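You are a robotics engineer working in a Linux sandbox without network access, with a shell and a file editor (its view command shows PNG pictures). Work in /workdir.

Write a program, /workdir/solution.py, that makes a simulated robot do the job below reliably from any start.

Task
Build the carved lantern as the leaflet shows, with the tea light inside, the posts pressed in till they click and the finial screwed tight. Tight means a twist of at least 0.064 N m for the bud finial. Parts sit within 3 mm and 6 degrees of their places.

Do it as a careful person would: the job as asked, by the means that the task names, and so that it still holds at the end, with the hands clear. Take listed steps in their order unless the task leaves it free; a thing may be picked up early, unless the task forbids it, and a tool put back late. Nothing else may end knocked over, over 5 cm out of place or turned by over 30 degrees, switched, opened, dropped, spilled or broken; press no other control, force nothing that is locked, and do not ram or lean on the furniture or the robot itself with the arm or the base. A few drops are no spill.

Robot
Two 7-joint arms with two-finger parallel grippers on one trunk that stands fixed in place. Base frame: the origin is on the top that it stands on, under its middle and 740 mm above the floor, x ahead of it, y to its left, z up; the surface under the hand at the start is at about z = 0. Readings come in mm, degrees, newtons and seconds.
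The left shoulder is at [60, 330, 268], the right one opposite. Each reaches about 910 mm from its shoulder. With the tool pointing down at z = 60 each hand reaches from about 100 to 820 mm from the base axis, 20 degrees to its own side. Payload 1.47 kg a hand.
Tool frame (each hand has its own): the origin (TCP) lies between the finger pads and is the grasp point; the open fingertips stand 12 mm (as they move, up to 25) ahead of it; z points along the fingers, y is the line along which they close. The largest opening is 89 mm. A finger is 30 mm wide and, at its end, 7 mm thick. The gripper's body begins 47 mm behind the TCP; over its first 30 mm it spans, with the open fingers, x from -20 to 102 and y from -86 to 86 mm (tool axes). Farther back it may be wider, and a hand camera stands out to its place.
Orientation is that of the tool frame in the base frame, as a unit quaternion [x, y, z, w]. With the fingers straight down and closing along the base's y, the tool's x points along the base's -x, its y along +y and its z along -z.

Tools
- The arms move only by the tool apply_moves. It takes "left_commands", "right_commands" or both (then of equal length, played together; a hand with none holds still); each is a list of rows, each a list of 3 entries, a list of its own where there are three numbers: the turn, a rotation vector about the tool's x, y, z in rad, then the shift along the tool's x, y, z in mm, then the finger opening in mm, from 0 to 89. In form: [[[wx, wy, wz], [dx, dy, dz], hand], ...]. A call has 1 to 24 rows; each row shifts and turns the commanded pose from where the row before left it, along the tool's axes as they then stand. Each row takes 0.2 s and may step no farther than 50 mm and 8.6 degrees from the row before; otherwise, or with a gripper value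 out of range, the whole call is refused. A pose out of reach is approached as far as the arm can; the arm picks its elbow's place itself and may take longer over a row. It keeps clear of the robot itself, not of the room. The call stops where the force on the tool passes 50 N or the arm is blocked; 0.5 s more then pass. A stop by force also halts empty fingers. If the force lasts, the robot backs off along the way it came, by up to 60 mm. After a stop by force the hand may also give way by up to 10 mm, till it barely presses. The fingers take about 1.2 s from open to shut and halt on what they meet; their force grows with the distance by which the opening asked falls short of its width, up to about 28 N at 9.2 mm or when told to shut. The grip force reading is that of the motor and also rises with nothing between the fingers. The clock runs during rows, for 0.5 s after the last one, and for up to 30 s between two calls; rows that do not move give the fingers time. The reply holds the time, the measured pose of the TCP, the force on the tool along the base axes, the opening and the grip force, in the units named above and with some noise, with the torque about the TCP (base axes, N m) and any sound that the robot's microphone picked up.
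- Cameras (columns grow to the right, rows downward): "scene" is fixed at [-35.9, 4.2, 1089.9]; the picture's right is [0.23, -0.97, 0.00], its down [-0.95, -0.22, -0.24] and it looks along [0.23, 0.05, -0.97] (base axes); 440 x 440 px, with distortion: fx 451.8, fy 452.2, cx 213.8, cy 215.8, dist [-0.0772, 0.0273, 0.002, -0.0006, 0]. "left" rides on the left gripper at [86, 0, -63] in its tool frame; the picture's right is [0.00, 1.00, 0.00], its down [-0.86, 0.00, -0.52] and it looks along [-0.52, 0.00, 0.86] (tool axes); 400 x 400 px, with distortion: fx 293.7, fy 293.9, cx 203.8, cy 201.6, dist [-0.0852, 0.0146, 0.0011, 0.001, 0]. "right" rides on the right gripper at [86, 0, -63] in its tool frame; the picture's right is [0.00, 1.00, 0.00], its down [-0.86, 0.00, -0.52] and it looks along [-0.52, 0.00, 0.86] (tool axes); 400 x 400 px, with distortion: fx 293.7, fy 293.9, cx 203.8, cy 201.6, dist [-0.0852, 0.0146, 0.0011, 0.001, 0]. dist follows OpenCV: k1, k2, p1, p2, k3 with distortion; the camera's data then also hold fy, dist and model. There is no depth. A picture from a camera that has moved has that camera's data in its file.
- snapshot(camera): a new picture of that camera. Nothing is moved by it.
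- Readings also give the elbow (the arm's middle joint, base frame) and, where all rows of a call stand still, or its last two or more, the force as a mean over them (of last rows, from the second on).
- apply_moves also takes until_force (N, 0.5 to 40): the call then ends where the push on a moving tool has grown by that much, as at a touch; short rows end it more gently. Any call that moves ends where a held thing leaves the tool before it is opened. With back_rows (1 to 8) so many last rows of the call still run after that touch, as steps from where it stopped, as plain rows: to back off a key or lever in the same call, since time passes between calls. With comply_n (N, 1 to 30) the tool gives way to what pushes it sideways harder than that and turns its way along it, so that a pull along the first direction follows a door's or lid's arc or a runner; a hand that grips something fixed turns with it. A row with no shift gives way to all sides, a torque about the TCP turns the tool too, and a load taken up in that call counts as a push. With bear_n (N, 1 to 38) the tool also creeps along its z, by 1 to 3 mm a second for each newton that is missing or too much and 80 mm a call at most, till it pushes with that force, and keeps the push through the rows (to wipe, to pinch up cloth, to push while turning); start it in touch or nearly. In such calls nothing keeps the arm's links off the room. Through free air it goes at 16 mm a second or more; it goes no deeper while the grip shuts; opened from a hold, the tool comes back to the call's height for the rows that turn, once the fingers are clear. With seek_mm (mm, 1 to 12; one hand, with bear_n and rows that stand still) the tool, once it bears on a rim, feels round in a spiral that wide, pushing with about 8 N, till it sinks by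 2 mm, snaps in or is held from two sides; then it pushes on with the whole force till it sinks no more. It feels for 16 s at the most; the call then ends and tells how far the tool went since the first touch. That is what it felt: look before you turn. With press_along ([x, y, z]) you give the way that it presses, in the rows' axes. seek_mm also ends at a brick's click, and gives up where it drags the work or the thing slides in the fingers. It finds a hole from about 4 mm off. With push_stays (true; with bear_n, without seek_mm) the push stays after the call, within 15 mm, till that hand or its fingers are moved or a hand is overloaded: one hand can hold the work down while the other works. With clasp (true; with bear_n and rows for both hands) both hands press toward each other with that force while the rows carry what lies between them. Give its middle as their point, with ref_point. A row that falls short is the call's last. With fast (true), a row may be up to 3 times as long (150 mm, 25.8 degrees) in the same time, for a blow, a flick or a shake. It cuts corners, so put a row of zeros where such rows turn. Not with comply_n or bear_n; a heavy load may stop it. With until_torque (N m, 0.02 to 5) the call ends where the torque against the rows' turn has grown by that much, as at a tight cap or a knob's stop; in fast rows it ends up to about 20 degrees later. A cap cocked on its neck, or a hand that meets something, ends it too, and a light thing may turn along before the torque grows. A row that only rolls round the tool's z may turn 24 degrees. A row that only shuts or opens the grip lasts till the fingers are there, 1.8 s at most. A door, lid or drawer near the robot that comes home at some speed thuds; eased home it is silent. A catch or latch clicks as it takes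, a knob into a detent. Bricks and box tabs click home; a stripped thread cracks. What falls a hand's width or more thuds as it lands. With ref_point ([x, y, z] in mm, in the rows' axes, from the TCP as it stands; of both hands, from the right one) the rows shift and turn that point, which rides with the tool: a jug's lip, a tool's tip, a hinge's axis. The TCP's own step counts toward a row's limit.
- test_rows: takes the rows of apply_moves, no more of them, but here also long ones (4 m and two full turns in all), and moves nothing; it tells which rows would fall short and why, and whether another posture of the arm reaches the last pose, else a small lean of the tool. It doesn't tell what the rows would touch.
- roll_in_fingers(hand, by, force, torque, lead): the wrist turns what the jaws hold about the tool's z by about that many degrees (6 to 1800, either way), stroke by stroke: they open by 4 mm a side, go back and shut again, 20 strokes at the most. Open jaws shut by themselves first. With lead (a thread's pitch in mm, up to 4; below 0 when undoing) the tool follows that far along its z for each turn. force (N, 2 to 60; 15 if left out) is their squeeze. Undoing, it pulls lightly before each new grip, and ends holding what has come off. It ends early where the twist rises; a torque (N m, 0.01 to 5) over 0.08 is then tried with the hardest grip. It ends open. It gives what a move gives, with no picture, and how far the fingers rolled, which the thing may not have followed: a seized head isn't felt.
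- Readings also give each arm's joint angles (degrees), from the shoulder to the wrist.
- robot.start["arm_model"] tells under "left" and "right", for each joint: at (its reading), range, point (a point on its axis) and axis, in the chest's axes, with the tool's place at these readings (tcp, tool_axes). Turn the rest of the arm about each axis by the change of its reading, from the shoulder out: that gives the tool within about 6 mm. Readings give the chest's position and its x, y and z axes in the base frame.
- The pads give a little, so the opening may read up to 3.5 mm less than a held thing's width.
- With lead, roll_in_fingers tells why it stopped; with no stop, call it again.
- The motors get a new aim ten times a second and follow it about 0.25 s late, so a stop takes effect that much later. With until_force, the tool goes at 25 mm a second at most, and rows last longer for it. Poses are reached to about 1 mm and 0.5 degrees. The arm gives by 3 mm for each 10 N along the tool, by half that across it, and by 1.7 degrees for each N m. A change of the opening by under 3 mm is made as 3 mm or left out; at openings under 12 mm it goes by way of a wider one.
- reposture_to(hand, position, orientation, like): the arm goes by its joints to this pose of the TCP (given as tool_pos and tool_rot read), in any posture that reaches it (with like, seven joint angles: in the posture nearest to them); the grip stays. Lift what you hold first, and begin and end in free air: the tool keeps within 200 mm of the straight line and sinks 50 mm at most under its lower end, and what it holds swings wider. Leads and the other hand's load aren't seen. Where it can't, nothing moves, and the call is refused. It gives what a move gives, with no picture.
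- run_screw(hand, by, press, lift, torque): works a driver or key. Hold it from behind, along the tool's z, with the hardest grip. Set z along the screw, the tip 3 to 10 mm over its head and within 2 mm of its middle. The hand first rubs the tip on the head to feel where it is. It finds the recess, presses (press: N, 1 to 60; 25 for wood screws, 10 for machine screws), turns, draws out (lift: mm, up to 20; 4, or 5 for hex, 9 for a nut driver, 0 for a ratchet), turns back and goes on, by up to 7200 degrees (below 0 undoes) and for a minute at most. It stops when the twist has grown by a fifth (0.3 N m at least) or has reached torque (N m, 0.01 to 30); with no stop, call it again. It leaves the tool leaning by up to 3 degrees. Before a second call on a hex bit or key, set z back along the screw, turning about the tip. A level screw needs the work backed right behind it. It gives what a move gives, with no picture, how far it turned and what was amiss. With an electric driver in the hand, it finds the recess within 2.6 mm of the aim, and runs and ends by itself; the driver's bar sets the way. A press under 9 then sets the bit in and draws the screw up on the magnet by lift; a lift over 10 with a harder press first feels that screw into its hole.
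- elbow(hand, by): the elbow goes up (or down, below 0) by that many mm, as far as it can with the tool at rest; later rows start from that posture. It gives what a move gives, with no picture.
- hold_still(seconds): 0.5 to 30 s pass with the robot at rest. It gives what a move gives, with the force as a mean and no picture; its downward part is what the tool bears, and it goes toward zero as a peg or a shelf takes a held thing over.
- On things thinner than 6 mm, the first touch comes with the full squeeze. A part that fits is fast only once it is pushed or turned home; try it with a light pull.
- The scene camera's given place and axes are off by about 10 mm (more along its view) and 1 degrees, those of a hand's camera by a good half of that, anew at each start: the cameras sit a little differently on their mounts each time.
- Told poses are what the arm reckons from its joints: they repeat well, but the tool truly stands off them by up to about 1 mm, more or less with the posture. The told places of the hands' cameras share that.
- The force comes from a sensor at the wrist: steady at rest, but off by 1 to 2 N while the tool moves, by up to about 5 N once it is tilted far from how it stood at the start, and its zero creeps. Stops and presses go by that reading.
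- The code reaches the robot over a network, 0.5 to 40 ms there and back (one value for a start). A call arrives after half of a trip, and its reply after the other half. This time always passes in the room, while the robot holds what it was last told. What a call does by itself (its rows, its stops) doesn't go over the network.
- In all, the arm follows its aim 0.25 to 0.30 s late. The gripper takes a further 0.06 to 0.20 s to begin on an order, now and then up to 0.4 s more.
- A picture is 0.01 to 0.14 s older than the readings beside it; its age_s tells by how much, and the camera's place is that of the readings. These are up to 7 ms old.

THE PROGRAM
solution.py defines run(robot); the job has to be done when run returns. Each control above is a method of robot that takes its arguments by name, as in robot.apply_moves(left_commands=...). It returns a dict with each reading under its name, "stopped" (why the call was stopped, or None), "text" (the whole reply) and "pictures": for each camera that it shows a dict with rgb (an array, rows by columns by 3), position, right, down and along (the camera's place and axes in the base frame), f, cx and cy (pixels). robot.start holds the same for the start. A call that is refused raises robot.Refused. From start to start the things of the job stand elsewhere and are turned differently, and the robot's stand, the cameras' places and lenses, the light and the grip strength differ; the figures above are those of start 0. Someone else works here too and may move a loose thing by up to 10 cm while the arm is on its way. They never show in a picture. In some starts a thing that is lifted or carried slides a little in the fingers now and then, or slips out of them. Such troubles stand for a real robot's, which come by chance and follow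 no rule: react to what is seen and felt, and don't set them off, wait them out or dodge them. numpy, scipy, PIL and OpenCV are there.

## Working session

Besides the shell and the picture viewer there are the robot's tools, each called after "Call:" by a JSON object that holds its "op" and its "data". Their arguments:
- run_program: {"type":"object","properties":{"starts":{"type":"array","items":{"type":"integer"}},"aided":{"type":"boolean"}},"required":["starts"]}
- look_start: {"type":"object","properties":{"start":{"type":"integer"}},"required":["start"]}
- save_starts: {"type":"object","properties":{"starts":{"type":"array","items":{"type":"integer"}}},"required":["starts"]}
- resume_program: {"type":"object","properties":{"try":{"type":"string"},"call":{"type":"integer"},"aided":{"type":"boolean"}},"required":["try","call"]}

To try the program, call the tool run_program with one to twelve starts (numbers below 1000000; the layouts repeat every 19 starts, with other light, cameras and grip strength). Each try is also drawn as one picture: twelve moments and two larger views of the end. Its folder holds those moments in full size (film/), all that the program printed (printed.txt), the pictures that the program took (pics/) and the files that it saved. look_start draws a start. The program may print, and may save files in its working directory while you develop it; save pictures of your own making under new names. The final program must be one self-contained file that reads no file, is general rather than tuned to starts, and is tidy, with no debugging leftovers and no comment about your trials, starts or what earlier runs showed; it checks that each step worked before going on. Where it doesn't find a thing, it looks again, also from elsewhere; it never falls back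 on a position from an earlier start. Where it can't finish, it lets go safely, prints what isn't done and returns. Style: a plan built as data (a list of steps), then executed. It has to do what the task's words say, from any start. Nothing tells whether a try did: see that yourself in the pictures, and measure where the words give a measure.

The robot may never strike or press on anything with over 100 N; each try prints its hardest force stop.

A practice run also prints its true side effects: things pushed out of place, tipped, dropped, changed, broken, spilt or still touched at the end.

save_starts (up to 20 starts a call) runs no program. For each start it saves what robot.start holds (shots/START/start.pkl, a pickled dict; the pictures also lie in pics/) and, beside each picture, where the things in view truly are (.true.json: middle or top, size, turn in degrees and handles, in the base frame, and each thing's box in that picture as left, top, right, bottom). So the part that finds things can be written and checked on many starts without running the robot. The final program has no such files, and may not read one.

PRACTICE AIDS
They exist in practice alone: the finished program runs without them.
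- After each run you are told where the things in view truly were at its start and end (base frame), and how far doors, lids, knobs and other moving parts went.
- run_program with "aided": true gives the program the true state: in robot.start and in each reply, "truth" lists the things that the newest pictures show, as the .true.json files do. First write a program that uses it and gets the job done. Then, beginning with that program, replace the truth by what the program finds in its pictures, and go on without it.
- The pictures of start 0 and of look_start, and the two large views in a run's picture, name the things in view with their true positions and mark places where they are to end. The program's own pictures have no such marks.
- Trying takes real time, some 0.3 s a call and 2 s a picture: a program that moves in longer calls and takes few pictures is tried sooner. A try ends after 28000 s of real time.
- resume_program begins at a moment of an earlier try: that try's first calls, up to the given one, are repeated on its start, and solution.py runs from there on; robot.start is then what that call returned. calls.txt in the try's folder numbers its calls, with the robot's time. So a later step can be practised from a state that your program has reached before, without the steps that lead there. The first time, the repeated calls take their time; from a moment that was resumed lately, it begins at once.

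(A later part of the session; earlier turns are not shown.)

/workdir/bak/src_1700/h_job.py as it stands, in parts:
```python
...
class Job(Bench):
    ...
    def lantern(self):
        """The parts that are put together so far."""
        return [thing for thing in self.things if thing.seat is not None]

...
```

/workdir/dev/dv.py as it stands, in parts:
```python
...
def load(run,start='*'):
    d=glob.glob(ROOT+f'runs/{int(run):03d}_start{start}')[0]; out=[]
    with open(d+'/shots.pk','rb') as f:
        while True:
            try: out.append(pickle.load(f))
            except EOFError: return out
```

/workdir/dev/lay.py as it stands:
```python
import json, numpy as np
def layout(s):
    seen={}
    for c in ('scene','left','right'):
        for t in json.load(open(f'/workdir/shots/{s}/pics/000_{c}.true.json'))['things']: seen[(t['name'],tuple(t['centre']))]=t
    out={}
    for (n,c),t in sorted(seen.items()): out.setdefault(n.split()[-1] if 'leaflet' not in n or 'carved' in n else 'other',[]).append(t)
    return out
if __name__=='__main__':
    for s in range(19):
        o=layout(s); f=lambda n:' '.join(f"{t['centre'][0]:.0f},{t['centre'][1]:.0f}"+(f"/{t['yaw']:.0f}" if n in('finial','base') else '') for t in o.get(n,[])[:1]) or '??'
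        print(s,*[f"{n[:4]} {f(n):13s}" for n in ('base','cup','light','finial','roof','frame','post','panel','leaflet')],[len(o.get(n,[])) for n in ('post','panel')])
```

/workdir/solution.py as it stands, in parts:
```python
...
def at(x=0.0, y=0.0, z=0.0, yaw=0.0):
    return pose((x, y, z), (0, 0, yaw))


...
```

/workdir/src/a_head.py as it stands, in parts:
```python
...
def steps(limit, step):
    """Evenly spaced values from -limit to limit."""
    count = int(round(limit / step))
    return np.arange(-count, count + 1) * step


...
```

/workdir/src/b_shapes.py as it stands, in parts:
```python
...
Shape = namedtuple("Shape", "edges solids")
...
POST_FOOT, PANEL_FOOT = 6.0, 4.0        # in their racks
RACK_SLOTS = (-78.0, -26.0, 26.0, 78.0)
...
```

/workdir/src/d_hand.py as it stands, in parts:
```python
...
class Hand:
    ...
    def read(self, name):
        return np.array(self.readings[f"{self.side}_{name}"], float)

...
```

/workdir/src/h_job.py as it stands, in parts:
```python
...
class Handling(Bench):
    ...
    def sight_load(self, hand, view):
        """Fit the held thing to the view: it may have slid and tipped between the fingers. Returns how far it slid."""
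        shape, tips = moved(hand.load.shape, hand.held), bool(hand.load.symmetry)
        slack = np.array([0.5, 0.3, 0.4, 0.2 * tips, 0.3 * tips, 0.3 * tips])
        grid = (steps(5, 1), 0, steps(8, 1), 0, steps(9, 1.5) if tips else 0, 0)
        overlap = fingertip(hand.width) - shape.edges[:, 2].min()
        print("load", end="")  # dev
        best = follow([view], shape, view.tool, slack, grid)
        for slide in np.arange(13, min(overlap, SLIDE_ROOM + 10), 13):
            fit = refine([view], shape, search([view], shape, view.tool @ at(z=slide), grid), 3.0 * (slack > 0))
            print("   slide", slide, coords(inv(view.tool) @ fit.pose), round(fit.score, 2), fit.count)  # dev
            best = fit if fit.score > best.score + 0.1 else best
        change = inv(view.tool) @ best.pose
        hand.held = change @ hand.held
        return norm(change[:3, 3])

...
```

```bash
cd /workdir; cat src/i_job.py; cat dev/full.py dev/rec.py dev/build.py dev/lg.sh
```

```text
# ---------------------------------------------------------------- the job

def from_above(point, yaws, opening, width, back, pitches=(0, -15, 15)):
    """Grips of a standing part, with the lowest corner of the fingertips at about the point."""
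    return [Grip(pose(point) @ tool_at((0, 0, abs(pitch) / 5), yaw, pitch) @ at(z=-fingertip(width)), opening, width, back)
            for yaw in yaws for pitch in pitches]


def from_side(z, radius, opening, width, pitches):
    """Grips of a part that lies with its axis at the height radius, as deep as the table allows."""
    grips = []
    for pitch in (*pitches, *(-pitch for pitch in pitches)):
        slant = math.radians(90 - abs(pitch))
        depth = min(11.0, (radius - 1.5 - 15 * abs(math.sin(slant))) / math.cos(slant))
        grips.append(Grip(tool_at((0, 0, z), 0, pitch) @ at(z=depth - fingertip(width)), opening, width, 55))
    return grips


def all_round(seat):
    return [at(yaw=yaw) @ seat for yaw in (0, 90, 180, 270)]


CUP_FITTING = Fitting(from_above((0, 0, 8), [0], 65, 47, 55), [], [at(z=20)], Entry(6, 2.5, (4, 8), 0))
LIGHT_FITTING = Fitting(from_above((0, 0, 11.6), [0], 55, 38, 60), [], [at(z=30)], Entry(8, 2.5, (4, 8), 0))
POST_FITTING = Fitting(from_above((0, 0, 81), [0], 42, 22, 65) + from_side(98, 11, 42, 22, (45, 60)),
                       from_side(70, 11, 42, 22, (90,)),
                       all_round(at(PITCH, PITCH, BASE_TOP - TENON)), Entry(16, 10, (6,), 0))
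PANEL_FITTING = Fitting(from_above((0, 0, 67), [90], 26, 6, 58), [],
                        all_round(at(PITCH, 0, BASE_TOP)), Entry(109, 103, (5, 12), 0))
FRAME_FITTING = Fitting(from_above((0, 46.25, 2.5), [0, 180], 58, 29.5, 60), [], [at(z=134)], Entry(11, 4.5, (8, 15), 60))
ROOF_FITTING = Fitting(from_above((0, 0, 46.7), [45], 55, 23.5, 60), [], [at(z=140.5)], Entry(7.5, 2.5, (8, 15), 70))
FINIAL_FITTING = Fitting(from_above((0, 0, 9), [0], 55, 29, 60, [0]), from_side(22, 14.5, 42, 29, (60, 75, 90, 105, 120)) + from_side(22, 7, 42, 29, (90,)),
                         [at(z=NECK_TOP)], Entry(12, 8.3, (3,), 0))
THREAD_PITCH = 1.0
TWIST = 0.1             # N m; a margin over the 0.064 N m that count as tight


class Job(Handling):
    """The steps of building the lantern."""

    def bring(self, parts, fitting, support):
        """Take one of the parts and lower it into a free seat. Returns the hand, the seat and the height left."""
        before = support[0].pose
        move = self.fetch([part for part in parts if part.seat is None], fitting,
                          self.vacant([before @ seat for seat in fitting.seats]))
        seat = inv(before) @ move.goal
        return move.hand, seat, self.offer(move.hand, support, seat, fitting.entry)

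    def join(self, part, seat):
        part.seat, part.pose = seat, self.base.pose @ seat
        self.lantern.append(part)

    def fit(self, parts, fitting, allowance=SEATED):
        """Put one of the parts in its place on the lantern, and see that it stands no higher than allowed."""
        hand, seat, _ = self.bring(parts, fitting, self.lantern)
        part = hand.load
        self.let_go(hand, hand.hold.width + 16)
        part.pose = self.base.pose @ seat
        hand.line(hand.aim @ at(z=-hand.hold.back), 15)
        left = self.rise(hand, part)
        print("RISE", part.name, left)  # dev
        if left == math.inf:
            raise Moved(part)
        if left > allowance:
            part.pose = at(z=left) @ part.pose
            raise Failed(f"the {part.name} is not seated")
        self.join(part, seat)

    def push(self, thing, top, force):
        """Press down on a fitted part with the shut fingertips. Returns how far it then stands above its seat."""
        hand, tip = self.busy, fingertip(0)
        hand.grip(0)
        hand.line(tool_at(carry(thing.pose, (0, 0, top + tip + 16)), twist_and_swing(hand.aim)[0]))
        hand.lower(22, 3)
        print("touch", hand.tool[2, 3] - tip - top - thing.pose[2, 3])  # dev
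        hand.lower(16, force, 1.0)
        left = hand.tool[2, 3] - tip - top - thing.pose[2, 3]
        print("pressed", left, hand.read("ft_force"), hand.heard)  # dev
        hand.line(hand.lifted(25), 8)
        return left

    def click(self):
        """Press the newest post home."""
        for force in (26, 32, 38):
            self.push(self.lantern[-1], POST_LENGTH, force)
            if "snap" in self.busy.heard or "click" in self.busy.heard:
                return
        raise Failed("the post did not click")

    def ready_finial(self):
        """Stand the finial up before the growing lantern hems it in, if there is room for that by now."""
        if self.finial.pose is None or lean_of(self.finial.pose) > 45:
            seat = self.base.pose @ ROOF_FITTING.seats[0] @ FINIAL_FITTING.seats[0]
            with contextlib.suppress(NoWay):
                self.fetch([self.finial], FINIAL_FITTING, [seat], ready_only=True)
        if self.busy.load:
            raise Failed("there is no place to set the finial down")

    def screw_on(self):
        """Put the finial on the roof's stud and turn it down until the twist rises."""
        finial = self.finial
        if finial.seat is None:
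            hand, seat, left = self.bring([finial], FINIAL_FITTING, [self.roof])
            if left > FINIAL_FITTING.entry.inside:
                raise Failed("the finial is not on the stud")
            self.join(finial, inv(self.base.pose) @ self.roof.pose @ seat)
            hand.load = None
        hand = self.busy
        for _ in range(6):
            stopped = hand.call("roll_in_fingers", hand=hand.side, by=1080, lead=THREAD_PITCH, torque=TWIST)["stopped"]
            hand.aim, hand.opening = hand.tool, 44
            left = self.rise(hand, finial)
            print("rolled", stopped, left)  # dev
            if left == math.inf:
                raise Failed("the finial has come off the stud")
            hand.line(tool_at(carry(finial.pose, (0, 0, 34 + left)), twist_and_swing(hand.aim)[0]))
            if stopped and left < 2.2:
                return
        raise Failed("the finial does not screw down")

    def tighten(self):
        """Twist the finial a degree at a time until the wrist shows that it is tight."""
        hand = self.busy
        for _ in range(8):
            hand.line(tool_at(hand.aim[:3, 3], hand.outward(hand.aim[:3, 3])), 20)
            zero = hand.twist()
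            hand.grip(0)
            twist = 0.0
            for _ in range(30):
                hand.play([hand.aim @ at(yaw=1.0)])
                twist = hand.twist() - zero
                if twist >= TWIST:
                    break
            print("twist", twist)  # dev
            hand.grip(44)
            if twist >= TWIST:
                hand.line(hand.lifted(45), 15)
                return
        raise Failed("the finial does not get tight")

    # ------------------------------------------------------------ setbacks

    def recover(self, trouble):
        """Find out how things stand after a step has failed."""
        hand, thing = self.busy, self.busy.load
        if thing and hand.empty:
            hand.load = None
            hand.look()  # dev
            self.locate(thing, hand.tool[:2, 3])
        if isinstance(trouble, Moved):
            if trouble.thing.seat is not None:
                self.locate_lantern()
            elif not trouble.thing.racked and trouble.thing not in self.racks:
                self.locate(trouble.thing, trouble.thing.pose[:2, 3])

    def withdraw(self):
        """Put down what a hand still holds, and take both hands out of the way."""
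        hand, thing = self.busy, self.busy.load
        with contextlib.suppress(Failed, hand.robot.Refused):
            if thing and not hand.empty:
                places = self.stops(thing, thing.rests)
                self.set_down(hand, self.plan([thing], Fitting([hand.hold], [], [], None), places).goal)
        with contextlib.suppress(Failed, hand.robot.Refused):
            if hand.load and not hand.empty:
                hand.lower(HIGH, 3, 15)
                self.let_go(hand, hand.hold.opening)
        hand.load = None
        for hand in sorted(self.hands, key=lambda h: h is not self.busy):
            with contextlib.suppress(Failed, hand.robot.Refused):
                self.park(hand)


# ---------------------------------------------------------------- the plan

Step = namedtuple("Step", "text action arguments")
ATTEMPTS = 4


def make_plan(job):
    ordinals = "first", "second", "third", "fourth"
    plan = [Step("look over the table", job.survey, ()),
            Step("put the cup in the base", job.fit, ([job.cup], CUP_FITTING)),
            Step("put the tea light in the cup", job.fit, ([job.light], LIGHT_FITTING))]
    for nth in ordinals:
        plan += [Step("get the finial ready", job.ready_finial, ()),
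                 Step(f"put the {nth} post in the base", job.fit, (job.posts, POST_FITTING, POST_FITTING.entry.inside)),
                 Step(f"press the {nth} post till it clicks", job.click, ())]
    plan += [Step(f"slide the {nth} panel into its grooves", job.fit, (job.panels, PANEL_FITTING)) for nth in ordinals]
    return plan + [Step("put the top frame on the posts", job.fit, ([job.frame], FRAME_FITTING)),
                   Step("put the roof on the frame", job.fit, ([job.roof], ROOF_FITTING)),
                   Step("screw the finial on", job.screw_on, ()),
                   Step("twist the finial tight", job.tighten, ())]


def carry_out(job, step):
    job.tried.clear()
    for attempt in range(1, ATTEMPTS + 1):
        try:
            return step.action(*step.arguments)
        except Failed as trouble:
            if attempt == ATTEMPTS:
                raise
            print(f"Trying again to {step.text}: {trouble}.")
            job.recover(trouble)


def run(robot):
    job = Job(robot)
    plan = make_plan(job)
    for number, step in enumerate(plan):
        try:
            carry_out(job, step)
        except (Failed, robot.Refused) as trouble:
            print(f"Stopped: {trouble}. Not done: {'; '.join(left.text for left in plan[number:])}.")
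            break
    else:
        print("The lantern is built.")
    job.withdraw()
import sys as _sys, time as _time, traceback as _tb
RESUME=None
#RESUME
def run(robot):
    robot=Recorder(robot); job=Job(robot); L,R=job.hands; robot.hands={'left':L,'right':R}
    plan=make_plan(job); first=0; out=_sys.stdout; _sys.stdout=robot._log; t0=_time.time()
    def say(*a): print(*a,file=out); print(*a)
    if RESUME: load_state(robot,job,*RESUME[:2]); first=RESUME[2]
    rec=job.recover
    def recover(trouble):
        say(f'! c{robot._n} {robot.tag}: {trouble}'); rec(trouble)
    job.recover=recover
    try:
        for n,step in list(enumerate(plan))[first:]:
            robot.tag=f's{n} '+step.text[:22]; print('=====',n,step.text)
            carry_out(job,step)
            job.busy.play([job.busy.aim]); save_state(robot,job,f'next {n+1}')
        say('BUILT',robot._n,'calls',round(_time.time()-t0),'s')
    except (Failed,robot.Refused) as e: say(f'STOPPED c{robot._n} {robot.tag}: {e}')
    except Exception: say(_tb.format_exc()[-900:])
    try: job.withdraw()
    finally: _sys.stdout=out; robot._log.flush()

# ---- development recorder
import pickle as _pickle
np.set_printoptions(precision=2, suppress=True, linewidth=220)
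class Recorder:
    def __init__(s, robot):
        s._r=robot; s.start=robot.start; s.Refused=robot.Refused; s._last=dict(robot.start); s._n=0; s._k=0; s._f=open('shots.pk','wb'); s._log=open('log.txt','w'); s.tag=''; s.hands={}
    def __getattr__(s, name):
        fn=getattr(s._r,name)
        def call(**kw):
            s._n+=1
            r=fn(**kw)
            if name=='snapshot':
                c=kw['camera']; p=dict(r['pictures'][c]); p['cam']=c; p['name']=f"c{s._n} {s.tag}"; p['truth']=r.get('truth'); p['call']=s._n
                for h in ('left','right'):
                    for k in ('tool_pos','tool_rot','gripper_width'): p[h+'_'+k]=s._last[h+'_'+k]
                if c in s.hands: p['mount']=s.hands[c].mount
                _pickle.dump(p,s._f); s._f.flush(); print(s._n,'snap',c,'#',s._k,file=s._log); s._k+=1
            elif name=='test_rows': print(s._n,'test',r['text'][:200],file=s._log)
            else:
                s._last.update(r); h=kw.get('hand') or ('left' if 'left_commands' in kw else 'right' if 'right_commands' in kw else getattr(s,'_h','left')); s._h=h
                T=pose(r[h+'_tool_pos'],Rotation.from_quat(r[h+'_tool_rot']).as_rotvec(degrees=True)); y,sw=twist_and_swing(T)
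                ex=[l[:160] if not l.startswith('stopped in row') or 'as much as was asked' not in l else 'TOUCH' for l in r['text'].split('\n') if not l.startswith(('left_','right_','chest','time','truth','left joints','right joints'))]
                o={k:v for k,v in kw.items() if 'commands' not in k and k!='hand'}
                s.line=f"{s._n} t{r['time']} {name[:5]} {h[0]} {T[:3,3]} y{y:.1f} {sw[:2]} F{r[h+'_ft_force']} T{r[h+'_ft_torque']} w{r[h+'_gripper_width']} g{r[h+'_grasp_force']} J7 {r[h+'_joint angles'][6]} el{r[h+'_elbow'][2]:.0f} {o or ''} {ex or ''}"
                print(s.line,file=s._log); s._log.flush()
            return r
        return call

def _state(b):
    return dict(busy=b.hands.index(b.busy),things={k:(t.pose,t.seat,t.shape if 'rack' in t.name else None) for k,t in enumerate(b.things)},lantern=[b.things.index(t) for t in b.lantern],racked=[t.rack is not None for t in b.things],scenery=b.scenery,spots=b.spots,readings={k:v for k,v in b.hands[0].readings.items() if k not in ('pictures','truth')},
        hands=[dict(mount=h.mount,aim=h.aim,opening=h.opening,held=h.held,hold=h.hold and tuple(h.hold),load=h.load and b.things.index(h.load)) for h in b.hands])
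def save_state(robot,b,tag):
    st=_state(b); st['things']={k:(p,s,None if sh is None else tuple(sh)) for k,(p,s,sh) in st['things'].items()}
    _pickle.dump(st,open(f'state_{robot._n}.pk','wb')); print(f'== state {robot._n} {tag}',file=robot._log)
def load_state(robot,b,run,call):
    import glob
    st=_pickle.load(open(glob.glob(f'/workdir/runs/{run}/state_{call}.pk')[0],'rb')); robot._n=call
    b.lantern[:]=[b.things[k] for k in st['lantern']]
    for k,t in enumerate(b.things):
        t.pose,t.seat,sh=st['things'][k]
        if sh is not None: t.shape=Shape(*sh)
    for r,ps in ((b.post_rack,b.posts),(b.panel_rack,b.panels)):
        for p in ps: p.rack=r if st['racked'][b.things.index(p)] else None
    b.scenery=st['scenery']; b.spots=st.get('spots',[]); b.hands[0].readings.update(st['readings']); robot._last.update(st['readings'])
    b.busy=b.hands[st.get('busy',0)]
    for h,d in zip(b.hands,st['hands']):
        h.__dict__.update(d); h.hold=Grip(*d['hold']) if d.get('hold') else None; h.load=d['load'] and b.things[d['load']]
import sys, glob, re
src=''.join(open(f).read() for f in sorted(glob.glob('/workdir/src/*.py')))
if sys.argv[1]=='final':
    src=''.join(l for l in src.splitlines(True) if not l.rstrip().endswith('# dev')).rstrip()+'\n'
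    src=re.sub(r'\n{4,}','\n\n\n',src)
else:
    src+=open('/workdir/dev/rec.py').read()+open(sys.argv[1]).read()
open('/workdir/solution.py','w').write(src); compile(src,'s','exec'); print(len(src.splitlines()),'lines')
#!/bin/bash
# lg.sh RUN START FROM TO [width]: log lines between two calls
f=/workdir/runs/$(printf %03d $1)_start$2/log.txt
awk -v a=$3 -v b=$4 '/^[0-9]+ /{n=$1} n>=a && n<=b' $f | sed -E 's/ T\[[^]]*\]//; s/ +/ /g; s/\[ /[/g; s/ ?\]/]/g; s/ apply//; s/hand out of reach, approached as far as the arm can/OOR/; s/until_force/uf/' | cut -c1-${5:-230}
```

```bash
cd /workdir; cp -r src bak/src_1850
python3 - <<'E'
import re
p='dev/rec.py'; s=open(p).read()
i=s.index('def _state(b):')
s=s[:i]+'''def _grips():
    return [g for k,v in sorted(globals().items()) if k.endswith('_FITTING') for g in v.grips+v.spare]
def _state(b):
    return dict(busy=b.hands.index(b.busy),things={k:(t.pose,t.seat,t.shape if 'rack' in t.name else None) for k,t in enumerate(b.things)},lantern=[b.things.index(t) for t in b.lantern],racked=[t.racked for t in b.things],scenery=b.scenery,spots=b.spots,readings={k:v for k,v in b.hands[0].readings.items() if k not in ('pictures','truth')},
        hands=[dict(mount=h.mount,aim=h.aim,opening=h.opening,held=h.held,heard=h.heard,hold=h.hold and tuple(h.hold),load=h.load and b.things.index(h.load)) for h in b.hands])
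def save_state(robot,b,tag):
    st=_state(b); st['things']={k:(p,s,None if sh is None else tuple(sh)) for k,(p,s,sh) in st['things'].items()}
    _pickle.dump(st,open(f'state_{robot._n}.pk','wb')); print(f'== state {robot._n} {tag}',file=robot._log)
def load_state(robot,b,run,call):
    import glob
    st=_pickle.load(open(glob.glob(f'/workdir/runs/{run}/state_{call}.pk')[0],'rb')); robot._n=call
    b.lantern[:]=[b.things[k] for k in st['lantern']]
    for k,t in enumerate(b.things):
        t.pose,t.seat,sh=st['things'][k]; t.racked=bool(st['racked'][k])
        if sh is not None: t.shape=Shape(*sh)
    for r,z in ((b.post_rack,POST_FOOT),(b.panel_rack,PANEL_FOOT)): b.slots[r]=[at(slot,0,z) for slot in RACK_SLOTS]
    b.scenery=st['scenery']; b.spots=st.get('spots',[]); b.hands[0].readings.update(st['readings']); robot._last.update(st['readings'])
    b.busy=b.hands[st.get('busy',0)]
    for h,d in zip(b.hands,st['hands']):
        h.__dict__.update(d); h.load=d['load'] and b.things[d['load']]
        h.hold=min(_grips(),key=lambda g:np.abs(g.pose-d['hold'][0]).sum()+abs(g.width-d['hold'][2])) if d.get('hold') else None
'''
open(p,'w').write(s)
p='src/h_job.py'; s=open(p).read()
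s=s.replace("steps(9, 1.5) if tips else 0, 0)","steps(18, 1.5) if tips else 0, 0)")
open(p,'w').write(s)
E
python3 dev/build.py dev/full.py; cat dev/sim.py; cat dev/k5.py; python3 dev/lay.py | head -60
```

```text
1703 lines
import os; os.environ['OPENBLAS_NUM_THREADS']='1'
from dv import *
from lay import layout
import pickle
class Fake:
    Refused=Exception
    def __init__(s,st): s.start=pickle.load(open(f'/workdir/shots/{st}/start.pkl','rb'))
    def test_rows(s,**k): return {'text':''}
class Sim(Job):
    def park(s,h): h.aim=tool_at((250,560*h.sign,330),h.outward((250,560*h.sign,330)))
    def note(s,h,T,op,what,but):
        so=s.solids(but); s.log.append(f"{what}{h.side[0].upper()}{s.room(carry(T,hand_points(round(op))),so,99):.0f}"+(f'({h.posture(T).span:.0f})' if not 170<h.posture(T).span<560 else '')+('*' if lean_of(T@DOWN)>5 else ''))
    def take(s,h,t,g):
        h.aim=t.pose@g.pose; s.note(h,h.aim,g.opening,t.name.split()[-1][:3],t)
        if not t.racked: s.spots.append(t.pose[:2,3])
        h.load,h.hold,h.held=t,g,inv(g.pose); t.pose=None; t.racked=False
    def set_down(s,h,goal): h.aim=goal@h.hold.pose; s.note(h,h.aim,h.hold.opening,'>',h.load); h.load.pose=goal; h.load.racked=bool(h.load.rack) and lean_of(goal)<45; h.load=None
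    def offer(s,h,sup,seat,f): h.aim=sup[0].pose@seat@h.hold.pose; s.note(h,h.aim,h.hold.width+16,'>',h.load); return 0
    def fit(s,t,f,a=0):
        h,seat,_=s.bring(t,f,s.lantern); s.join(h.load,seat); h.load=None
    def click(s): pass
    def tighten(s): pass
    def screw_on(s): s.bring([s.finial],FINIAL_FITTING,[s.roof])
    def survey(s): pass
def make(st):
    j=Sim(Fake(st)); j.log=[]; o=layout(st); P=lambda t,z=0,d=0: at(*t['centre'][:2],z,t['yaw']+d)
    j.base.pose=P(o['base'][0]); j.cup.pose=P(o['cup'][0]); j.light.pose=P(o['light'][0]) if 'light' in o else at(88,31)
    j.frame.pose=P(o['frame'][0]); j.roof.pose=P(o['roof'][0]); j.finial.pose=P(o['finial'][0])@j.finial.rests[0]
    for r,sh,ps,z,n in ((j.post_rack,POST_RACK,j.posts,6,'post'),(j.panel_rack,PANEL_RACK,j.panels,4,'panel')):
        r.pose=at(*np.mean([t['centre'][:2] for t in o[n]],0)); r.shape=sh
        for p,sl in zip(ps,RACK_SLOTS): p.pose,p.racked=r.pose@at(sl,0,z),True
        j.slots[r]=[at(sl,0,z) for sl in RACK_SLOTS]
    c=o['leaflet'][0]['centre'] if 'leaflet' in o else (633,-230)
    j.scenery=solid([(c[0]-98+x,c[1]+y,z) for x,z in LEAFLET_SECTION for y in (-212,212)]).solids+block((170,450),(j.post_rack.pose[1,3]+310,900),(0,28)).solids
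    ymat=j.post_rack.pose[1,3]+270
    for q in CELLS[::10,::10].reshape(-1,2):
        if abs(q[0]-340)<190 and abs(q[1])<560 and q[1]<ymat-50 and j.room(np.array([[*q,3.]]),j.solids(),99)>55: j.spots.append(q)
    return j
if __name__=='__main__':
    import io,contextlib
    for st in map(int,sys.argv[1:]) if sys.argv[1:] else range(19):
        j=make(st); t0=time.time(); bad=[]
        with contextlib.redirect_stdout(io.StringIO()):
            for step in make_plan(j):
                if os.environ.get('LATE') and 'ready' in step.text: continue
                try: step.action(*step.arguments)
                except Failed as e: j.log.append('FAIL:'+str(e)[-8:])
        print(st,f'{time.time()-t0:.0f}s',' '.join(j.log).replace(' >','>'),flush=True)
import os; os.environ['OPENBLAS_NUM_THREADS']='1'
from dv import *
P=load(20,3); ims=[]
for i in (41,47,51,52,53,55,59):
    p=P[i]; v=mkview(p,p['mount']); h=v.hand; h.load=Thing('post',POST); h.held=inv(POST_FITTING.grips[0].pose)
    t0=time.time(); s=Handling.sight_load(None,h,v); print(i,'slid',round(s,1),round(time.time()-t0,1),'s')
    ims.append(draw(v,[(POST,v.tool@h.held)],1.0,label=f'#{i}'))
sheet(ims,4)
0 base 181,128/-74   cup 329,161       ligh 365,75        fini 364,318/167   roof 222,464       fram 302,-229      post 181,260       pane 181,-40       leaf 531,106       [4, 4]
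1 base 247,23/31     cup 388,67        ligh 119,-81       fini 528,303/155   roof 302,308       fram 217,-318      post 231,160       pane 231,-140      leaf 551,33        [4, 4]
2 base 272,55/-81    cup 423,84        ligh ??            fini 409,375/-63   roof 225,281       fram 269,-311      post 231,160       pane 231,-140      leaf 583,20        [4, 4]
3 base 277,125/-109  cup 422,120       ligh 494,148       fini 442,479/-77   roof 296,413       fram 429,-179      post 281,260       pane 281,-40       leaf 633,120       [4, 4]
4 base 309,-1/-74    cup 357,315       ligh 438,-24       fini 437,109/61    roof 217,291       fram 362,-316      post 231,160       pane 231,-140      leaf 585,-62       [4, 4]
5 base 228,-28/10    cup 453,-9        ligh 180,-179      fini 361,-66/-17   roof 362,250       fram 221,-362      post 281,110       pane 281,-190      leaf 614,-19       [4, 4]
6 base 272,19/-125   cup 416,43        ligh 451,-68       fini 119,94/137    roof 254,347       fram 432,-294      post 231,160       pane 231,-140      leaf 583,20        [4, 4]
7 base 244,18/-91    cup 411,61        ligh 433,-9        fini 434,254/-38   roof 278,316       fram 272,-317      post 231,160       pane 231,-140      leaf 583,20        [4, 4]
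8 base 239,-116/148  cup 426,95        ligh 340,-456      fini 431,217/12    roof 249,174       fram 198,-440      post 281,10        pane 281,-290      leaf 633,-130      [4, 4]
9 base 294,63/-89    cup 130,-80       ligh 406,49        fini 166,2/95      roof 345,331       fram 372,-333      post 231,160       pane 231,-140      leaf 573,-37       [4, 4]
10 base 228,-11/65    cup 548,266       ligh 386,-358      fini 448,-83/-20   roof 229,303       fram 196,-359      post 281,110       pane 281,-190      leaf 630,5         [4, 4]
11 base 232,-10/-178  cup 420,-11       ligh 493,92        fini 470,189/28    roof 274,297       fram 383,-449      post 281,110       pane 281,-190      leaf 633,-30       [4, 4]
12 base 248,25/-157   cup 374,225       ligh 165,-151      fini 447,333/59    roof 228,353       fram 429,-302      post 231,160       pane 231,-140      leaf 575,47        [4, 4]
13 base 293,79/92     cup 477,37        ligh 137,84        fini 406,71/-73    roof 254,380       fram 392,-266      post 281,210       pane 281,-90       leaf 632,58        [4, 4]
14 base 290,-15/-118  cup 432,55        ligh 456,-40       fini 444,200/133   roof 248,263       fram 455,-450      post 281,110       pane 281,-190      leaf 633,-30       [4, 4]
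15 base 358,86/-97    cup 134,67        ligh 453,-217      fini 201,158/58    roof 245,408       fram 322,-298      post 281,210       pane 281,-90       leaf 626,73        [4, 4]
16 base 265,-226/-107 cup 435,-220      ligh 170,-60       fini 487,99/-167   roof 346,72        fram 138,-488      post 281,-90       pane 281,-390      leaf ??            [4, 4]
17 base 206,16/46     cup 410,-234      ligh 299,218       fini 534,276/-104  roof 234,344       fram 315,-362      post 231,160       pane 231,-140      leaf 580,-40       [4, 4]
18 base 199,-89/-23   cup 345,-54       ligh 470,-341      fini 140,167/162   roof 357,190       fram 265,-406      post 281,60        pane 281,-240      leaf 621,-117      [4, 4]
```

Call:
{"op": "run_program", "data": {"starts": [5,6,7,8,9,10,11,12], "aided": true}}

```text
start 5: the program ran to its end; ended at 958 s after 597 calls; force stops 0; side effects: none; picture: runs/021_start5/film.png
truly, at the start (base frame, mm): lantern base middle [228.0, -28.0, 13.0], turned 10.0 degrees; brass candle cup middle [453.0, -9.0, 9.0], turned 43.0 degrees; battery tea light middle [180.0, -179.0, 19.0], turned -76.0 degrees; pierced panel middle [281.0, -190.0, 57.0], turned -90.0 degrees; pierced panel middle [333.0, -190.0, 57.0], turned -90.0 degrees; pierced panel middle [385.0, -190.0, 57.0], turned -90.0 degrees; pierced panel middle [437.0, -190.0, 57.0], turned -90.0 degrees; top frame middle [221.0, -362.0, 7.0], turned -114.0 degrees; lantern roof middle [362.0, 250.0, 39.0], turned 63.0 degrees; grooved post middle [281.0, 110.0, 74.0], turned -90.0 degrees; grooved post middle [333.0, 110.0, 74.0], turned -90.0 degrees; grooved post middle [385.0, 110.0, 74.0], turned -90.0 degrees; grooved post middle [437.0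, 110.0, 74.0], turned -90.0 degrees; bud finial middle [361.0, -66.0, 15.0], turned -17.0 degrees; carved lantern leaflet middle [614.0, -19.0, 133.0], turned -89.0 degrees; round petal middle [404.0, 438.0, 10.0], turned -89.0 degrees
truly, at the end (base frame, mm): lantern base middle [229.0, -31.0, 13.0], turned 4.0 degrees; battery tea light middle [229.0, -32.0, 49.0], turned -71.0 degrees; pierced panel middle [232.0, -77.0, 79.0], turned 4.0 degrees; pierced panel middle [183.0, -34.0, 79.0], turned -86.0 degrees; pierced panel middle [225.0, 15.0, 79.0], turned -176.0 degrees; top frame middle [229.0, -31.0, 141.0], turned 3.0 degrees; lantern roof middle [229.0, -31.0, 179.0], turned 2.0 degrees; grooved post middle [180.0, 12.0, 78.0], turned -176.0 degrees; grooved post middle [186.0, -80.0, 78.0], turned -176.0 degrees; grooved post middle [278.0, -74.0, 78.0], turned -176.0 degrees; bud finial middle [229.0, -31.0, 229.0], turned -123.0 degrees; round petal middle [274.0, 498.0, 10.0], turned 101.0 degrees; round petal middle [339.0, 498.0, 10.0], turned 101.0 degrees; round petal middle [274.0, 438.0, 10.0], turned 97.0 degrees; round petal middle [339.0, 438.0, 10.0], turned -81.0 degrees; round petal middle [404.0, 498.0, 10.0], turned -100.0 degrees
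! c482 s19 put the top frame on t: the top frame is not where it was
BUILT 594 calls 1684 s

start 6: the program ran to its end; ended at 859 s after 550 calls; force stops 0; side effects: none; picture: runs/021_start6/film.png
truly, at the start (base frame, mm): lantern base middle [272.0, 19.0, 13.0], turned -125.0 degrees; brass candle cup middle [416.0, 43.0, 9.0], turned 78.0 degrees; battery tea light middle [451.0, -68.0, 19.0], turned -179.0 degrees; pierced panel middle [231.0, -140.0, 57.0], turned -90.0 degrees; pierced panel middle [283.0, -140.0, 57.0], turned -90.0 degrees; pierced panel middle [335.0, -140.0, 57.0], turned -90.0 degrees; pierced panel middle [387.0, -140.0, 57.0], turned -90.0 degrees; top frame middle [432.0, -294.0, 7.0], turned -85.0 degrees; lantern roof middle [254.0, 347.0, 39.0], turned 53.0 degrees; grooved post middle [231.0, 160.0, 74.0], turned -90.0 degrees; grooved post middle [283.0, 160.0, 74.0], turned -90.0 degrees; grooved post middle [335.0, 160.0, 74.0], turned -90.0 degrees; grooved post middle [387.0, 160.0, 74.0], turned -90.0 degrees; bud finial middle [119.0, 94.0, 15.0], turned 137.0 degrees; carved lantern leaflet middle [583.0, 20.0, 133.0], turned -90.0 degrees; round petal middle [419.0, 488.0, 10.0], turned 89.0 degrees
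truly, at the end (base frame, mm): lantern base middle [272.0, 20.0, 13.0], turned -129.0 degrees; brass candle cup middle [272.0, 21.0, 29.0], turned 84.0 degrees; battery tea light middle [272.0, 21.0, 49.0], turned 67.0 degrees; pierced panel middle [301.0, 56.0, 79.0], turned -38.0 degrees; pierced panel middle [243.0, -16.0, 79.0], turned -39.0 degrees; pierced panel middle [309.0, -9.0, 79.0], turned -129.0 degrees; pierced panel middle [236.0, 49.0, 79.0], turned -128.0 degrees; top frame middle [272.0, 20.0, 141.0], turned -39.0 degrees; lantern roof middle [272.0, 20.0, 179.0], turned 49.0 degrees; grooved post middle [280.0, -44.0, 78.0], turned -39.0 degrees; grooved post middle [265.0, 85.0, 78.0], turned -129.0 degrees; grooved post middle [208.0, 13.0, 78.0], turned -129.0 degrees; grooved post middle [337.0, 27.0, 78.0], turned -129.0 degrees; bud finial middle [272.0, 20.0, 229.0], turned -139.0 degrees; round petal middle [224.0, 488.0, 10.0], turned 97.0 degrees; round petal middle [289.0, 488.0, 10.0], turned -81.0 degrees
! c194 s3 get the finial ready: the right hand did not get to where it was sent (it fell short)
BUILT 547 calls 1477 s

start 7: the program ran to its end; ended at 320 s after 264 calls; force stops 0; side effects: none; picture: runs/021_start7/film.png
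truly, at the start (base frame, mm): lantern base middle [244.0, 18.0, 13.0], turned -91.0 degrees; brass candle cup middle [411.0, 61.0, 9.0], turned 94.0 degrees; battery tea light middle [433.0, -9.0, 19.0], turned 100.0 degrees; pierced panel middle [231.0, -140.0, 57.0], turned -90.0 degrees; pierced panel middle [283.0, -140.0, 57.0], turned -90.0 degrees; pierced panel middle [335.0, -140.0, 57.0], turned -90.0 degrees; pierced panel middle [387.0, -140.0, 57.0], turned -90.0 degrees; top frame middle [272.0, -317.0, 7.0], turned 17.0 degrees; lantern roof middle [278.0, 316.0, 39.0], turned 139.0 degrees; grooved post middle [231.0, 160.0, 74.0], turned -90.0 degrees; grooved post middle [283.0, 160.0, 74.0], turned -90.0 degrees; grooved post middle [335.0, 160.0, 74.0], turned -90.0 degrees; grooved post middle [387.0, 160.0, 74.0], turned -90.0 degrees; bud finial middle [434.0, 254.0, 15.0], turned -38.0 degrees; carved lantern leaflet middle [583.0, 20.0, 133.0], turned -90.0 degrees; round petal middle [419.0, 488.0, 10.0], turned 89.0 degrees
truly, at the end (base frame, mm): lantern base middle [244.0, 18.0, 13.0], turned -91.0 degrees; brass candle cup middle [244.0, 18.0, 29.0], turned 133.0 degrees; battery tea light middle [244.0, 18.0, 49.0], turned 99.0 degrees; pierced panel middle [231.0, -140.0, 57.0], turned -90.0 degrees; pierced panel middle [283.0, -140.0, 57.0], turned -90.0 degrees; pierced panel middle [335.0, -140.0, 57.0], turned -90.0 degrees; pierced panel middle [387.0, -140.0, 57.0], turned -90.0 degrees; top frame middle [272.0, -317.0, 7.0], turned 17.0 degrees; lantern roof middle [278.0, 316.0, 39.0], turned 139.0 degrees; grooved post middle [231.0, 160.0, 74.0], turned -90.0 degrees; grooved post middle [283.0, 160.0, 74.0],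 turned -90.0 degrees; grooved post middle [335.0, 160.0, 74.0], turned -90.0 degrees; grooved post middle [387.0, 160.0, 74.0], turned -90.0 degrees; bud finial middle [238.0, -462.0, 14.0], turned 11.0 degrees; round petal middle [224.0, 548.0, 10.0], turned 101.0 degrees; round petal middle [289.0, 548.0, 10.0], turned 101.0 degrees
! c156 s1 put the cup in the bas: the left hand did not get to where it was sent (stopped in row 4 (left hand): the held thing left the tool; the commanded pose is now the measured one)
! c158 s1 put the cup in the bas: the cup slipped out of the fingers
! c247 s3 get the finial ready: the finial is not where it was
STOPPED c259 s3 get the finial ready: the right hand did not get to where it was sent (it found no way there; nothing moved)

start 8: the program ran to its end; ended at 269 s after 221 calls; force stops 0; side effects: none; picture: runs/021_start8/film.png
truly, at the start (base frame, mm): lantern base middle [239.0, -116.0, 13.0], turned 148.0 degrees; brass candle cup middle [426.0, 95.0, 9.0], turned 119.0 degrees; battery tea light middle [340.0, -456.0, 19.0], turned -144.0 degrees; pierced panel middle [281.0, -290.0, 57.0], turned -90.0 degrees; pierced panel middle [333.0, -290.0, 57.0], turned -90.0 degrees; pierced panel middle [385.0, -290.0, 57.0], turned -90.0 degrees; pierced panel middle [437.0, -290.0, 57.0], turned -90.0 degrees; top frame middle [198.0, -440.0, 7.0], turned -26.0 degrees; lantern roof middle [249.0, 174.0, 39.0], turned -74.0 degrees; grooved post middle [281.0, 10.0, 74.0], turned -90.0 degrees; grooved post middle [333.0, 10.0, 74.0], turned -90.0 degrees; grooved post middle [385.0, 10.0, 74.0], turned -90.0 degrees; grooved post middle [437.0, 10.0, 74.0], turned -90.0 degrees;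 bud finial middle [431.0, 217.0, 15.0], turned 12.0 degrees; carved lantern leaflet middle [633.0, -130.0, 133.0], turned -90.0 degrees; round petal middle [469.0, 338.0, 10.0], turned 89.0 degrees
truly, at the end (base frame, mm): lantern base middle [239.0, -116.0, 13.0], turned 148.0 degrees; brass candle cup middle [239.0, -116.0, 29.0], turned -2.0 degrees; battery tea light middle [240.0, -116.0, 49.0], turned -71.0 degrees; pierced panel middle [281.0, -290.0, 57.0], turned -90.0 degrees; pierced panel middle [333.0, -290.0, 57.0], turned -90.0 degrees; pierced panel middle [385.0, -290.0, 57.0], turned -90.0 degrees; pierced panel middle [437.0, -290.0, 57.0], turned -90.0 degrees; top frame middle [198.0, -440.0, 7.0], turned -26.0 degrees; lantern roof middle [249.0, 174.0, 39.0], turned -74.0 degrees; grooved post middle [281.0, 10.0, 74.0], turned -90.0 degrees; grooved post middle [333.0, 10.0, 74.0], turned -90.0 degrees; grooved post middle [385.0, 10.0, 74.0], turned -90.0 degrees; grooved post middle [437.0, 10.0, 74.0], turned -90.0 degrees; bud finial middle [362.0, -540.0, 14.0], turned -60.0 degrees; round petal middle [274.0, 398.0, 10.0], turned 101.0 degrees; round petal middle [339.0, 398.0, 10.0], turned 101.0 degrees
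! c198 s3 get the finial ready: the right hand did not get to where it was sent (it found no way there; nothing moved)
! c202 s3 get the finial ready: the right hand did not get to where it was sent (it found no way there; nothing moved)
! c206 s3 get the finial ready: the right hand did not get to where it was sent (it found no way there; nothing moved)
STOPPED c210 s3 get the finial ready: the right hand did not get to where it was sent (it found no way there; nothing moved)

start 9: the program ran to its end; ended at 696 s after 511 calls; force stops 0; side effects: none; picture: runs/021_start9/film.png
truly, at the start (base frame, mm): lantern base middle [294.0, 63.0, 13.0], turned -89.0 degrees; brass candle cup middle [130.0, -80.0, 9.0], turned 52.0 degrees; battery tea light middle [406.0, 49.0, 19.0], turned 75.0 degrees; pierced panel middle [231.0, -140.0, 57.0], turned -90.0 degrees; pierced panel middle [283.0, -140.0, 57.0], turned -90.0 degrees; pierced panel middle [335.0, -140.0, 57.0], turned -90.0 degrees; pierced panel middle [387.0, -140.0, 57.0], turned -90.0 degrees; top frame middle [372.0, -333.0, 7.0], turned -131.0 degrees; lantern roof middle [345.0, 331.0, 39.0], turned -47.0 degrees; grooved post middle [231.0, 160.0, 74.0], turned -90.0 degrees; grooved post middle [283.0, 160.0, 74.0], turned -90.0 degrees; grooved post middle [335.0, 160.0, 74.0], turned -90.0 degrees; grooved post middle [387.0, 160.0, 74.0], turned -90.0 degrees; bud finial middle [166.0, 2.0, 15.0], turned 95.0 degrees; carved lantern leaflet middle [573.0, -37.0, 133.0], turned -90.0 degrees
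truly, at the end (base frame, mm): lantern base middle [295.0, 62.0, 13.0], turned -89.0 degrees; brass candle cup middle [296.0, 62.0, 29.0], turned 0.0 degrees; battery tea light middle [297.0, 61.0, 49.0], turned -179.0 degrees; pierced panel middle [250.0, 61.0, 79.0], turned -89.0 degrees; pierced panel middle [333.0, -141.0, 57.0], turned -90.0 degrees; pierced panel middle [342.0, 62.0, 79.0], turned -89.0 degrees; pierced panel middle [295.0, 16.0, 79.0], turned -179.0 degrees; top frame middle [372.0, -333.0, 7.0], turned -131.0 degrees; lantern roof middle [345.0, 331.0, 39.0], turned -47.0 degrees; grooved post middle [342.0, 16.0, 78.0], turned -89.0 degrees; grooved post middle [250.0, 15.0, 78.0], turned -179.0 degrees; grooved post middle [249.0, 107.0, 78.0], turned -179.0 degrees; grooved post middle [341.0, 108.0, 78.0], turned -89.0 degrees; bud finial middle [420.0, -540.0, 23.0], turned -180.0 degrees; round petal middle [224.0, 548.0, 10.0], turned 101.0 degrees; round petal middle [289.0, 548.0, 10.0], turned 101.0 degrees
! c156 s1 put the cup in the bas: the right hand did not get to where it was sent (stopped in row 5 (right hand): the held thing left the tool; the commanded pose is now the measured one)
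! c158 s1 put the cup in the bas: the cup slipped out of the fingers
! c254 s3 get the finial ready: the right hand did not get to where it was sent (it found no way there; nothing moved)
! c427 s16 slide the second panel: the panel is not where it was
! c488 s18 slide the fourth panel: the right hand did not get to where it was sent (it found no way there; nothing moved)
! c492 s18 slide the fourth panel: the right hand did not get to where it was sent (it found no way there; nothing moved)
! c496 s18 slide the fourth panel: the right hand did not get to where it was sent (it found no way there; nothing moved)
STOPPED c500 s18 slide the fourth panel: the right hand did not get to where it was sent (it found no way there; nothing moved)

start 10: the program ran to its end; ended at 279 s after 233 calls; force stops 0; side effects: none; picture: runs/021_start10/film.png
truly, at the start (base frame, mm): lantern base middle [228.0, -11.0, 13.0], turned 65.0 degrees; brass candle cup middle [548.0, 266.0, 9.0], turned -142.0 degrees; battery tea light middle [386.0, -358.0, 19.0], turned 150.0 degrees; pierced panel middle [281.0, -190.0, 57.0], turned -90.0 degrees; pierced panel middle [333.0, -190.0, 57.0], turned -90.0 degrees; pierced panel middle [385.0, -190.0, 57.0], turned -90.0 degrees; pierced panel middle [437.0, -190.0, 57.0], turned -90.0 degrees; top frame middle [196.0, -359.0, 7.0], turned -11.0 degrees; lantern roof middle [229.0, 303.0, 39.0], turned -122.0 degrees; grooved post middle [281.0, 110.0, 74.0], turned -90.0 degrees; grooved post middle [333.0, 110.0, 74.0], turned -90.0 degrees; grooved post middle [385.0, 110.0, 74.0], turned -90.0 degrees; grooved post middle [437.0, 110.0, 74.0], turned -90.0 degrees; bud finial middle [448.0, -83.0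, 15.0], turned -20.0 degrees; carved lantern leaflet middle [630.0, 5.0, 133.0], turned -89.0 degrees; round petal middle [404.0, 438.0, 10.0], turned -89.0 degrees
truly, at the end (base frame, mm): lantern base middle [228.0, -11.0, 13.0], turned 65.0 degrees; brass candle cup middle [229.0, -11.0, 29.0], turned 73.0 degrees; battery tea light middle [229.0, -11.0, 49.0], turned -145.0 degrees; pierced panel middle [281.0, -190.0, 57.0], turned -90.0 degrees; pierced panel middle [333.0, -190.0, 57.0], turned -90.0 degrees; pierced panel middle [385.0, -190.0, 57.0], turned -90.0 degrees; pierced panel middle [437.0, -190.0, 57.0], turned -90.0 degrees; top frame middle [196.0, -359.0, 7.0], turned -11.0 degrees; lantern roof middle [229.0, 303.0, 39.0], turned -122.0 degrees; grooved post middle [281.0, 110.0, 74.0], turned -90.0 degrees; grooved post middle [333.0, 110.0, 74.0], turned -90.0 degrees; grooved post middle [385.0, 110.0, 74.0], turned -90.0 degrees; grooved post middle [437.0, 110.0, 74.0], turned -90.0 degrees; bud finial middle [209.0, -542.0, 14.0], turned -121.0 degrees; round petal middle [274.0, 498.0, 10.0], turned 101.0 degrees; round petal middle [339.0, 498.0, 10.0], turned 101.0 degrees
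! c211 s3 get the finial ready: the right hand did not get to where it was sent (it found no way there; nothing moved)
! c215 s3 get the finial ready: the right hand did not get to where it was sent (it found no way there; nothing moved)
! c219 s3 get the finial ready: the right hand did not get to where it was sent (it found no way there; nothing moved)
STOPPED c223 s3 get the finial ready: the right hand did not get to where it was sent (it found no way there; nothing moved)

start 11: the program ran to its end; ended at 311 s after 252 calls; force stops 0; side effects: none; picture: runs/021_start11/film.png
truly, at the start (base frame, mm): lantern base middle [232.0, -10.0, 13.0], turned -178.0 degrees; brass candle cup middle [420.0, -11.0, 9.0], turned 97.0 degrees; battery tea light middle [493.0, 92.0, 19.0], turned 125.0 degrees; pierced panel middle [281.0, -190.0, 57.0], turned -90.0 degrees; pierced panel middle [333.0, -190.0, 57.0], turned -90.0 degrees; pierced panel middle [385.0, -190.0, 57.0], turned -90.0 degrees; pierced panel middle [437.0, -190.0, 57.0], turned -90.0 degrees; top frame middle [383.0, -449.0, 7.0], turned 129.0 degrees; lantern roof middle [274.0, 297.0, 39.0], turned -61.0 degrees; grooved post middle [281.0, 110.0, 74.0], turned -90.0 degrees; grooved post middle [333.0, 110.0, 74.0], turned -90.0 degrees; grooved post middle [385.0, 110.0, 74.0], turned -90.0 degrees; grooved post middle [437.0, 110.0, 74.0], turned -90.0 degrees; bud finial middle [470.0, 189.0, 15.0], turned 28.0 degrees; carved lantern leaflet middle [633.0, -30.0, 133.0], turned -90.0 degrees; round petal middle [404.0, 438.0, 10.0], turned -89.0 degrees
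truly, at the end (base frame, mm): lantern base middle [232.0, -10.0, 13.0], turned -178.0 degrees; brass candle cup middle [232.0, -11.0, 29.0], turned 84.0 degrees; battery tea light middle [232.0, -11.0, 49.0], turned -127.0 degrees; pierced panel middle [281.0, -190.0, 57.0], turned -90.0 degrees; pierced panel middle [333.0, -190.0, 57.0], turned -90.0 degrees; pierced panel middle [385.0, -190.0, 57.0], turned -90.0 degrees; top frame middle [383.0, -449.0, 7.0], turned 129.0 degrees; lantern roof middle [274.0, 297.0, 39.0], turned -61.0 degrees; grooved post middle [281.0, 110.0, 74.0], turned -90.0 degrees; grooved post middle [385.0, 110.0, 74.0], turned -90.0 degrees; grooved post middle [437.0, 110.0, 74.0], turned -90.0 degrees; bud finial middle [180.0, -481.0, 14.0], turned 30.0 degrees; round petal middle [274.0, 498.0, 10.0], turned 101.0 degrees; round petal middle [339.0, 498.0, 10.0], turned 101.0 degrees; round petal middle [274.0, 438.0, 10.0], turned 97.0 degrees; round petal middle [404.0, 498.0, 10.0], turned -100.0 degrees
! c207 s3 get the finial ready: the left hand did not get to where it was sent (it fell short)
! c233 s3 get the finial ready: the right hand did not get to where it was sent (it found no way there; nothing moved)
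! c237 s3 get the finial ready: the right hand did not get to where it was sent (it found no way there; nothing moved)
STOPPED c241 s3 get the finial ready: the right hand did not get to where it was sent (it found no way there; nothing moved)

start 12: the program ran to its end; ended at 250 s after 210 calls; force stops 0; side effects: none; picture: runs/021_start12/film.png
truly, at the start (base frame, mm): lantern base middle [248.0, 25.0, 13.0], turned -157.0 degrees; brass candle cup middle [374.0, 225.0, 9.0], turned 157.0 degrees; battery tea light middle [165.0, -151.0, 19.0], turned 159.0 degrees; pierced panel middle [231.0, -140.0, 57.0], turned -90.0 degrees; pierced panel middle [283.0, -140.0, 57.0], turned -90.0 degrees; pierced panel middle [335.0, -140.0, 57.0], turned -90.0 degrees; pierced panel middle [387.0, -140.0, 57.0], turned -90.0 degrees; top frame middle [429.0, -302.0, 7.0], turned 44.0 degrees; lantern roof middle [228.0, 353.0, 39.0], turned 179.0 degrees; grooved post middle [231.0, 160.0, 74.0], turned -90.0 degrees; grooved post middle [283.0, 160.0, 74.0], turned -90.0 degrees; grooved post middle [335.0, 160.0, 74.0], turned -90.0 degrees; grooved post middle [387.0, 160.0, 74.0], turned -90.0 degrees; bud finial middle [447.0, 333.0, 15.0], turned 59.0 degrees; carved lantern leaflet middle [575.0, 47.0, 133.0], turned -92.0 degrees; round petal middle [419.0, 488.0, 10.0], turned 89.0 degrees
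truly, at the end (base frame, mm): lantern base middle [248.0, 25.0, 13.0], turned -157.0 degrees; brass candle cup middle [374.0, 225.0, 9.0], turned 157.0 degrees; battery tea light middle [165.0, -151.0, 19.0], turned 159.0 degrees; pierced panel middle [231.0, -140.0, 57.0], turned -90.0 degrees; pierced panel middle [283.0, -140.0, 57.0], turned -90.0 degrees; pierced panel middle [335.0, -140.0, 57.0], turned -90.0 degrees; pierced panel middle [387.0, -140.0, 57.0], turned -90.0 degrees; top frame middle [429.0, -302.0, 7.0], turned 44.0 degrees; lantern roof middle [228.0, 353.0, 39.0], turned 179.0 degrees; grooved post middle [231.0, 160.0, 74.0], turned -90.0 degrees; grooved post middle [283.0, 160.0, 74.0], turned -90.0 degrees; grooved post middle [335.0, 160.0, 74.0], turned -90.0 degrees; grooved post middle [387.0, 160.0, 74.0], turned -90.0 degrees; bud finial middle [447.0, 333.0, 15.0], turned 59.0 degrees; round petal middle [224.0, 548.0, 10.0], turned 101.0 degrees; round petal middle [289.0, 548.0, 10.0], turned 101.0 degrees
! c156 s1 put the cup in the bas: the cup is not where it was
! c176 s1 put the cup in the bas: the cup is not where it was
! c199 s1 put the cup in the bas: the right hand did not get to where it was sent (it fell short)
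STOPPED c206 s1 put the cup in the bas: the cup is not where it was
```

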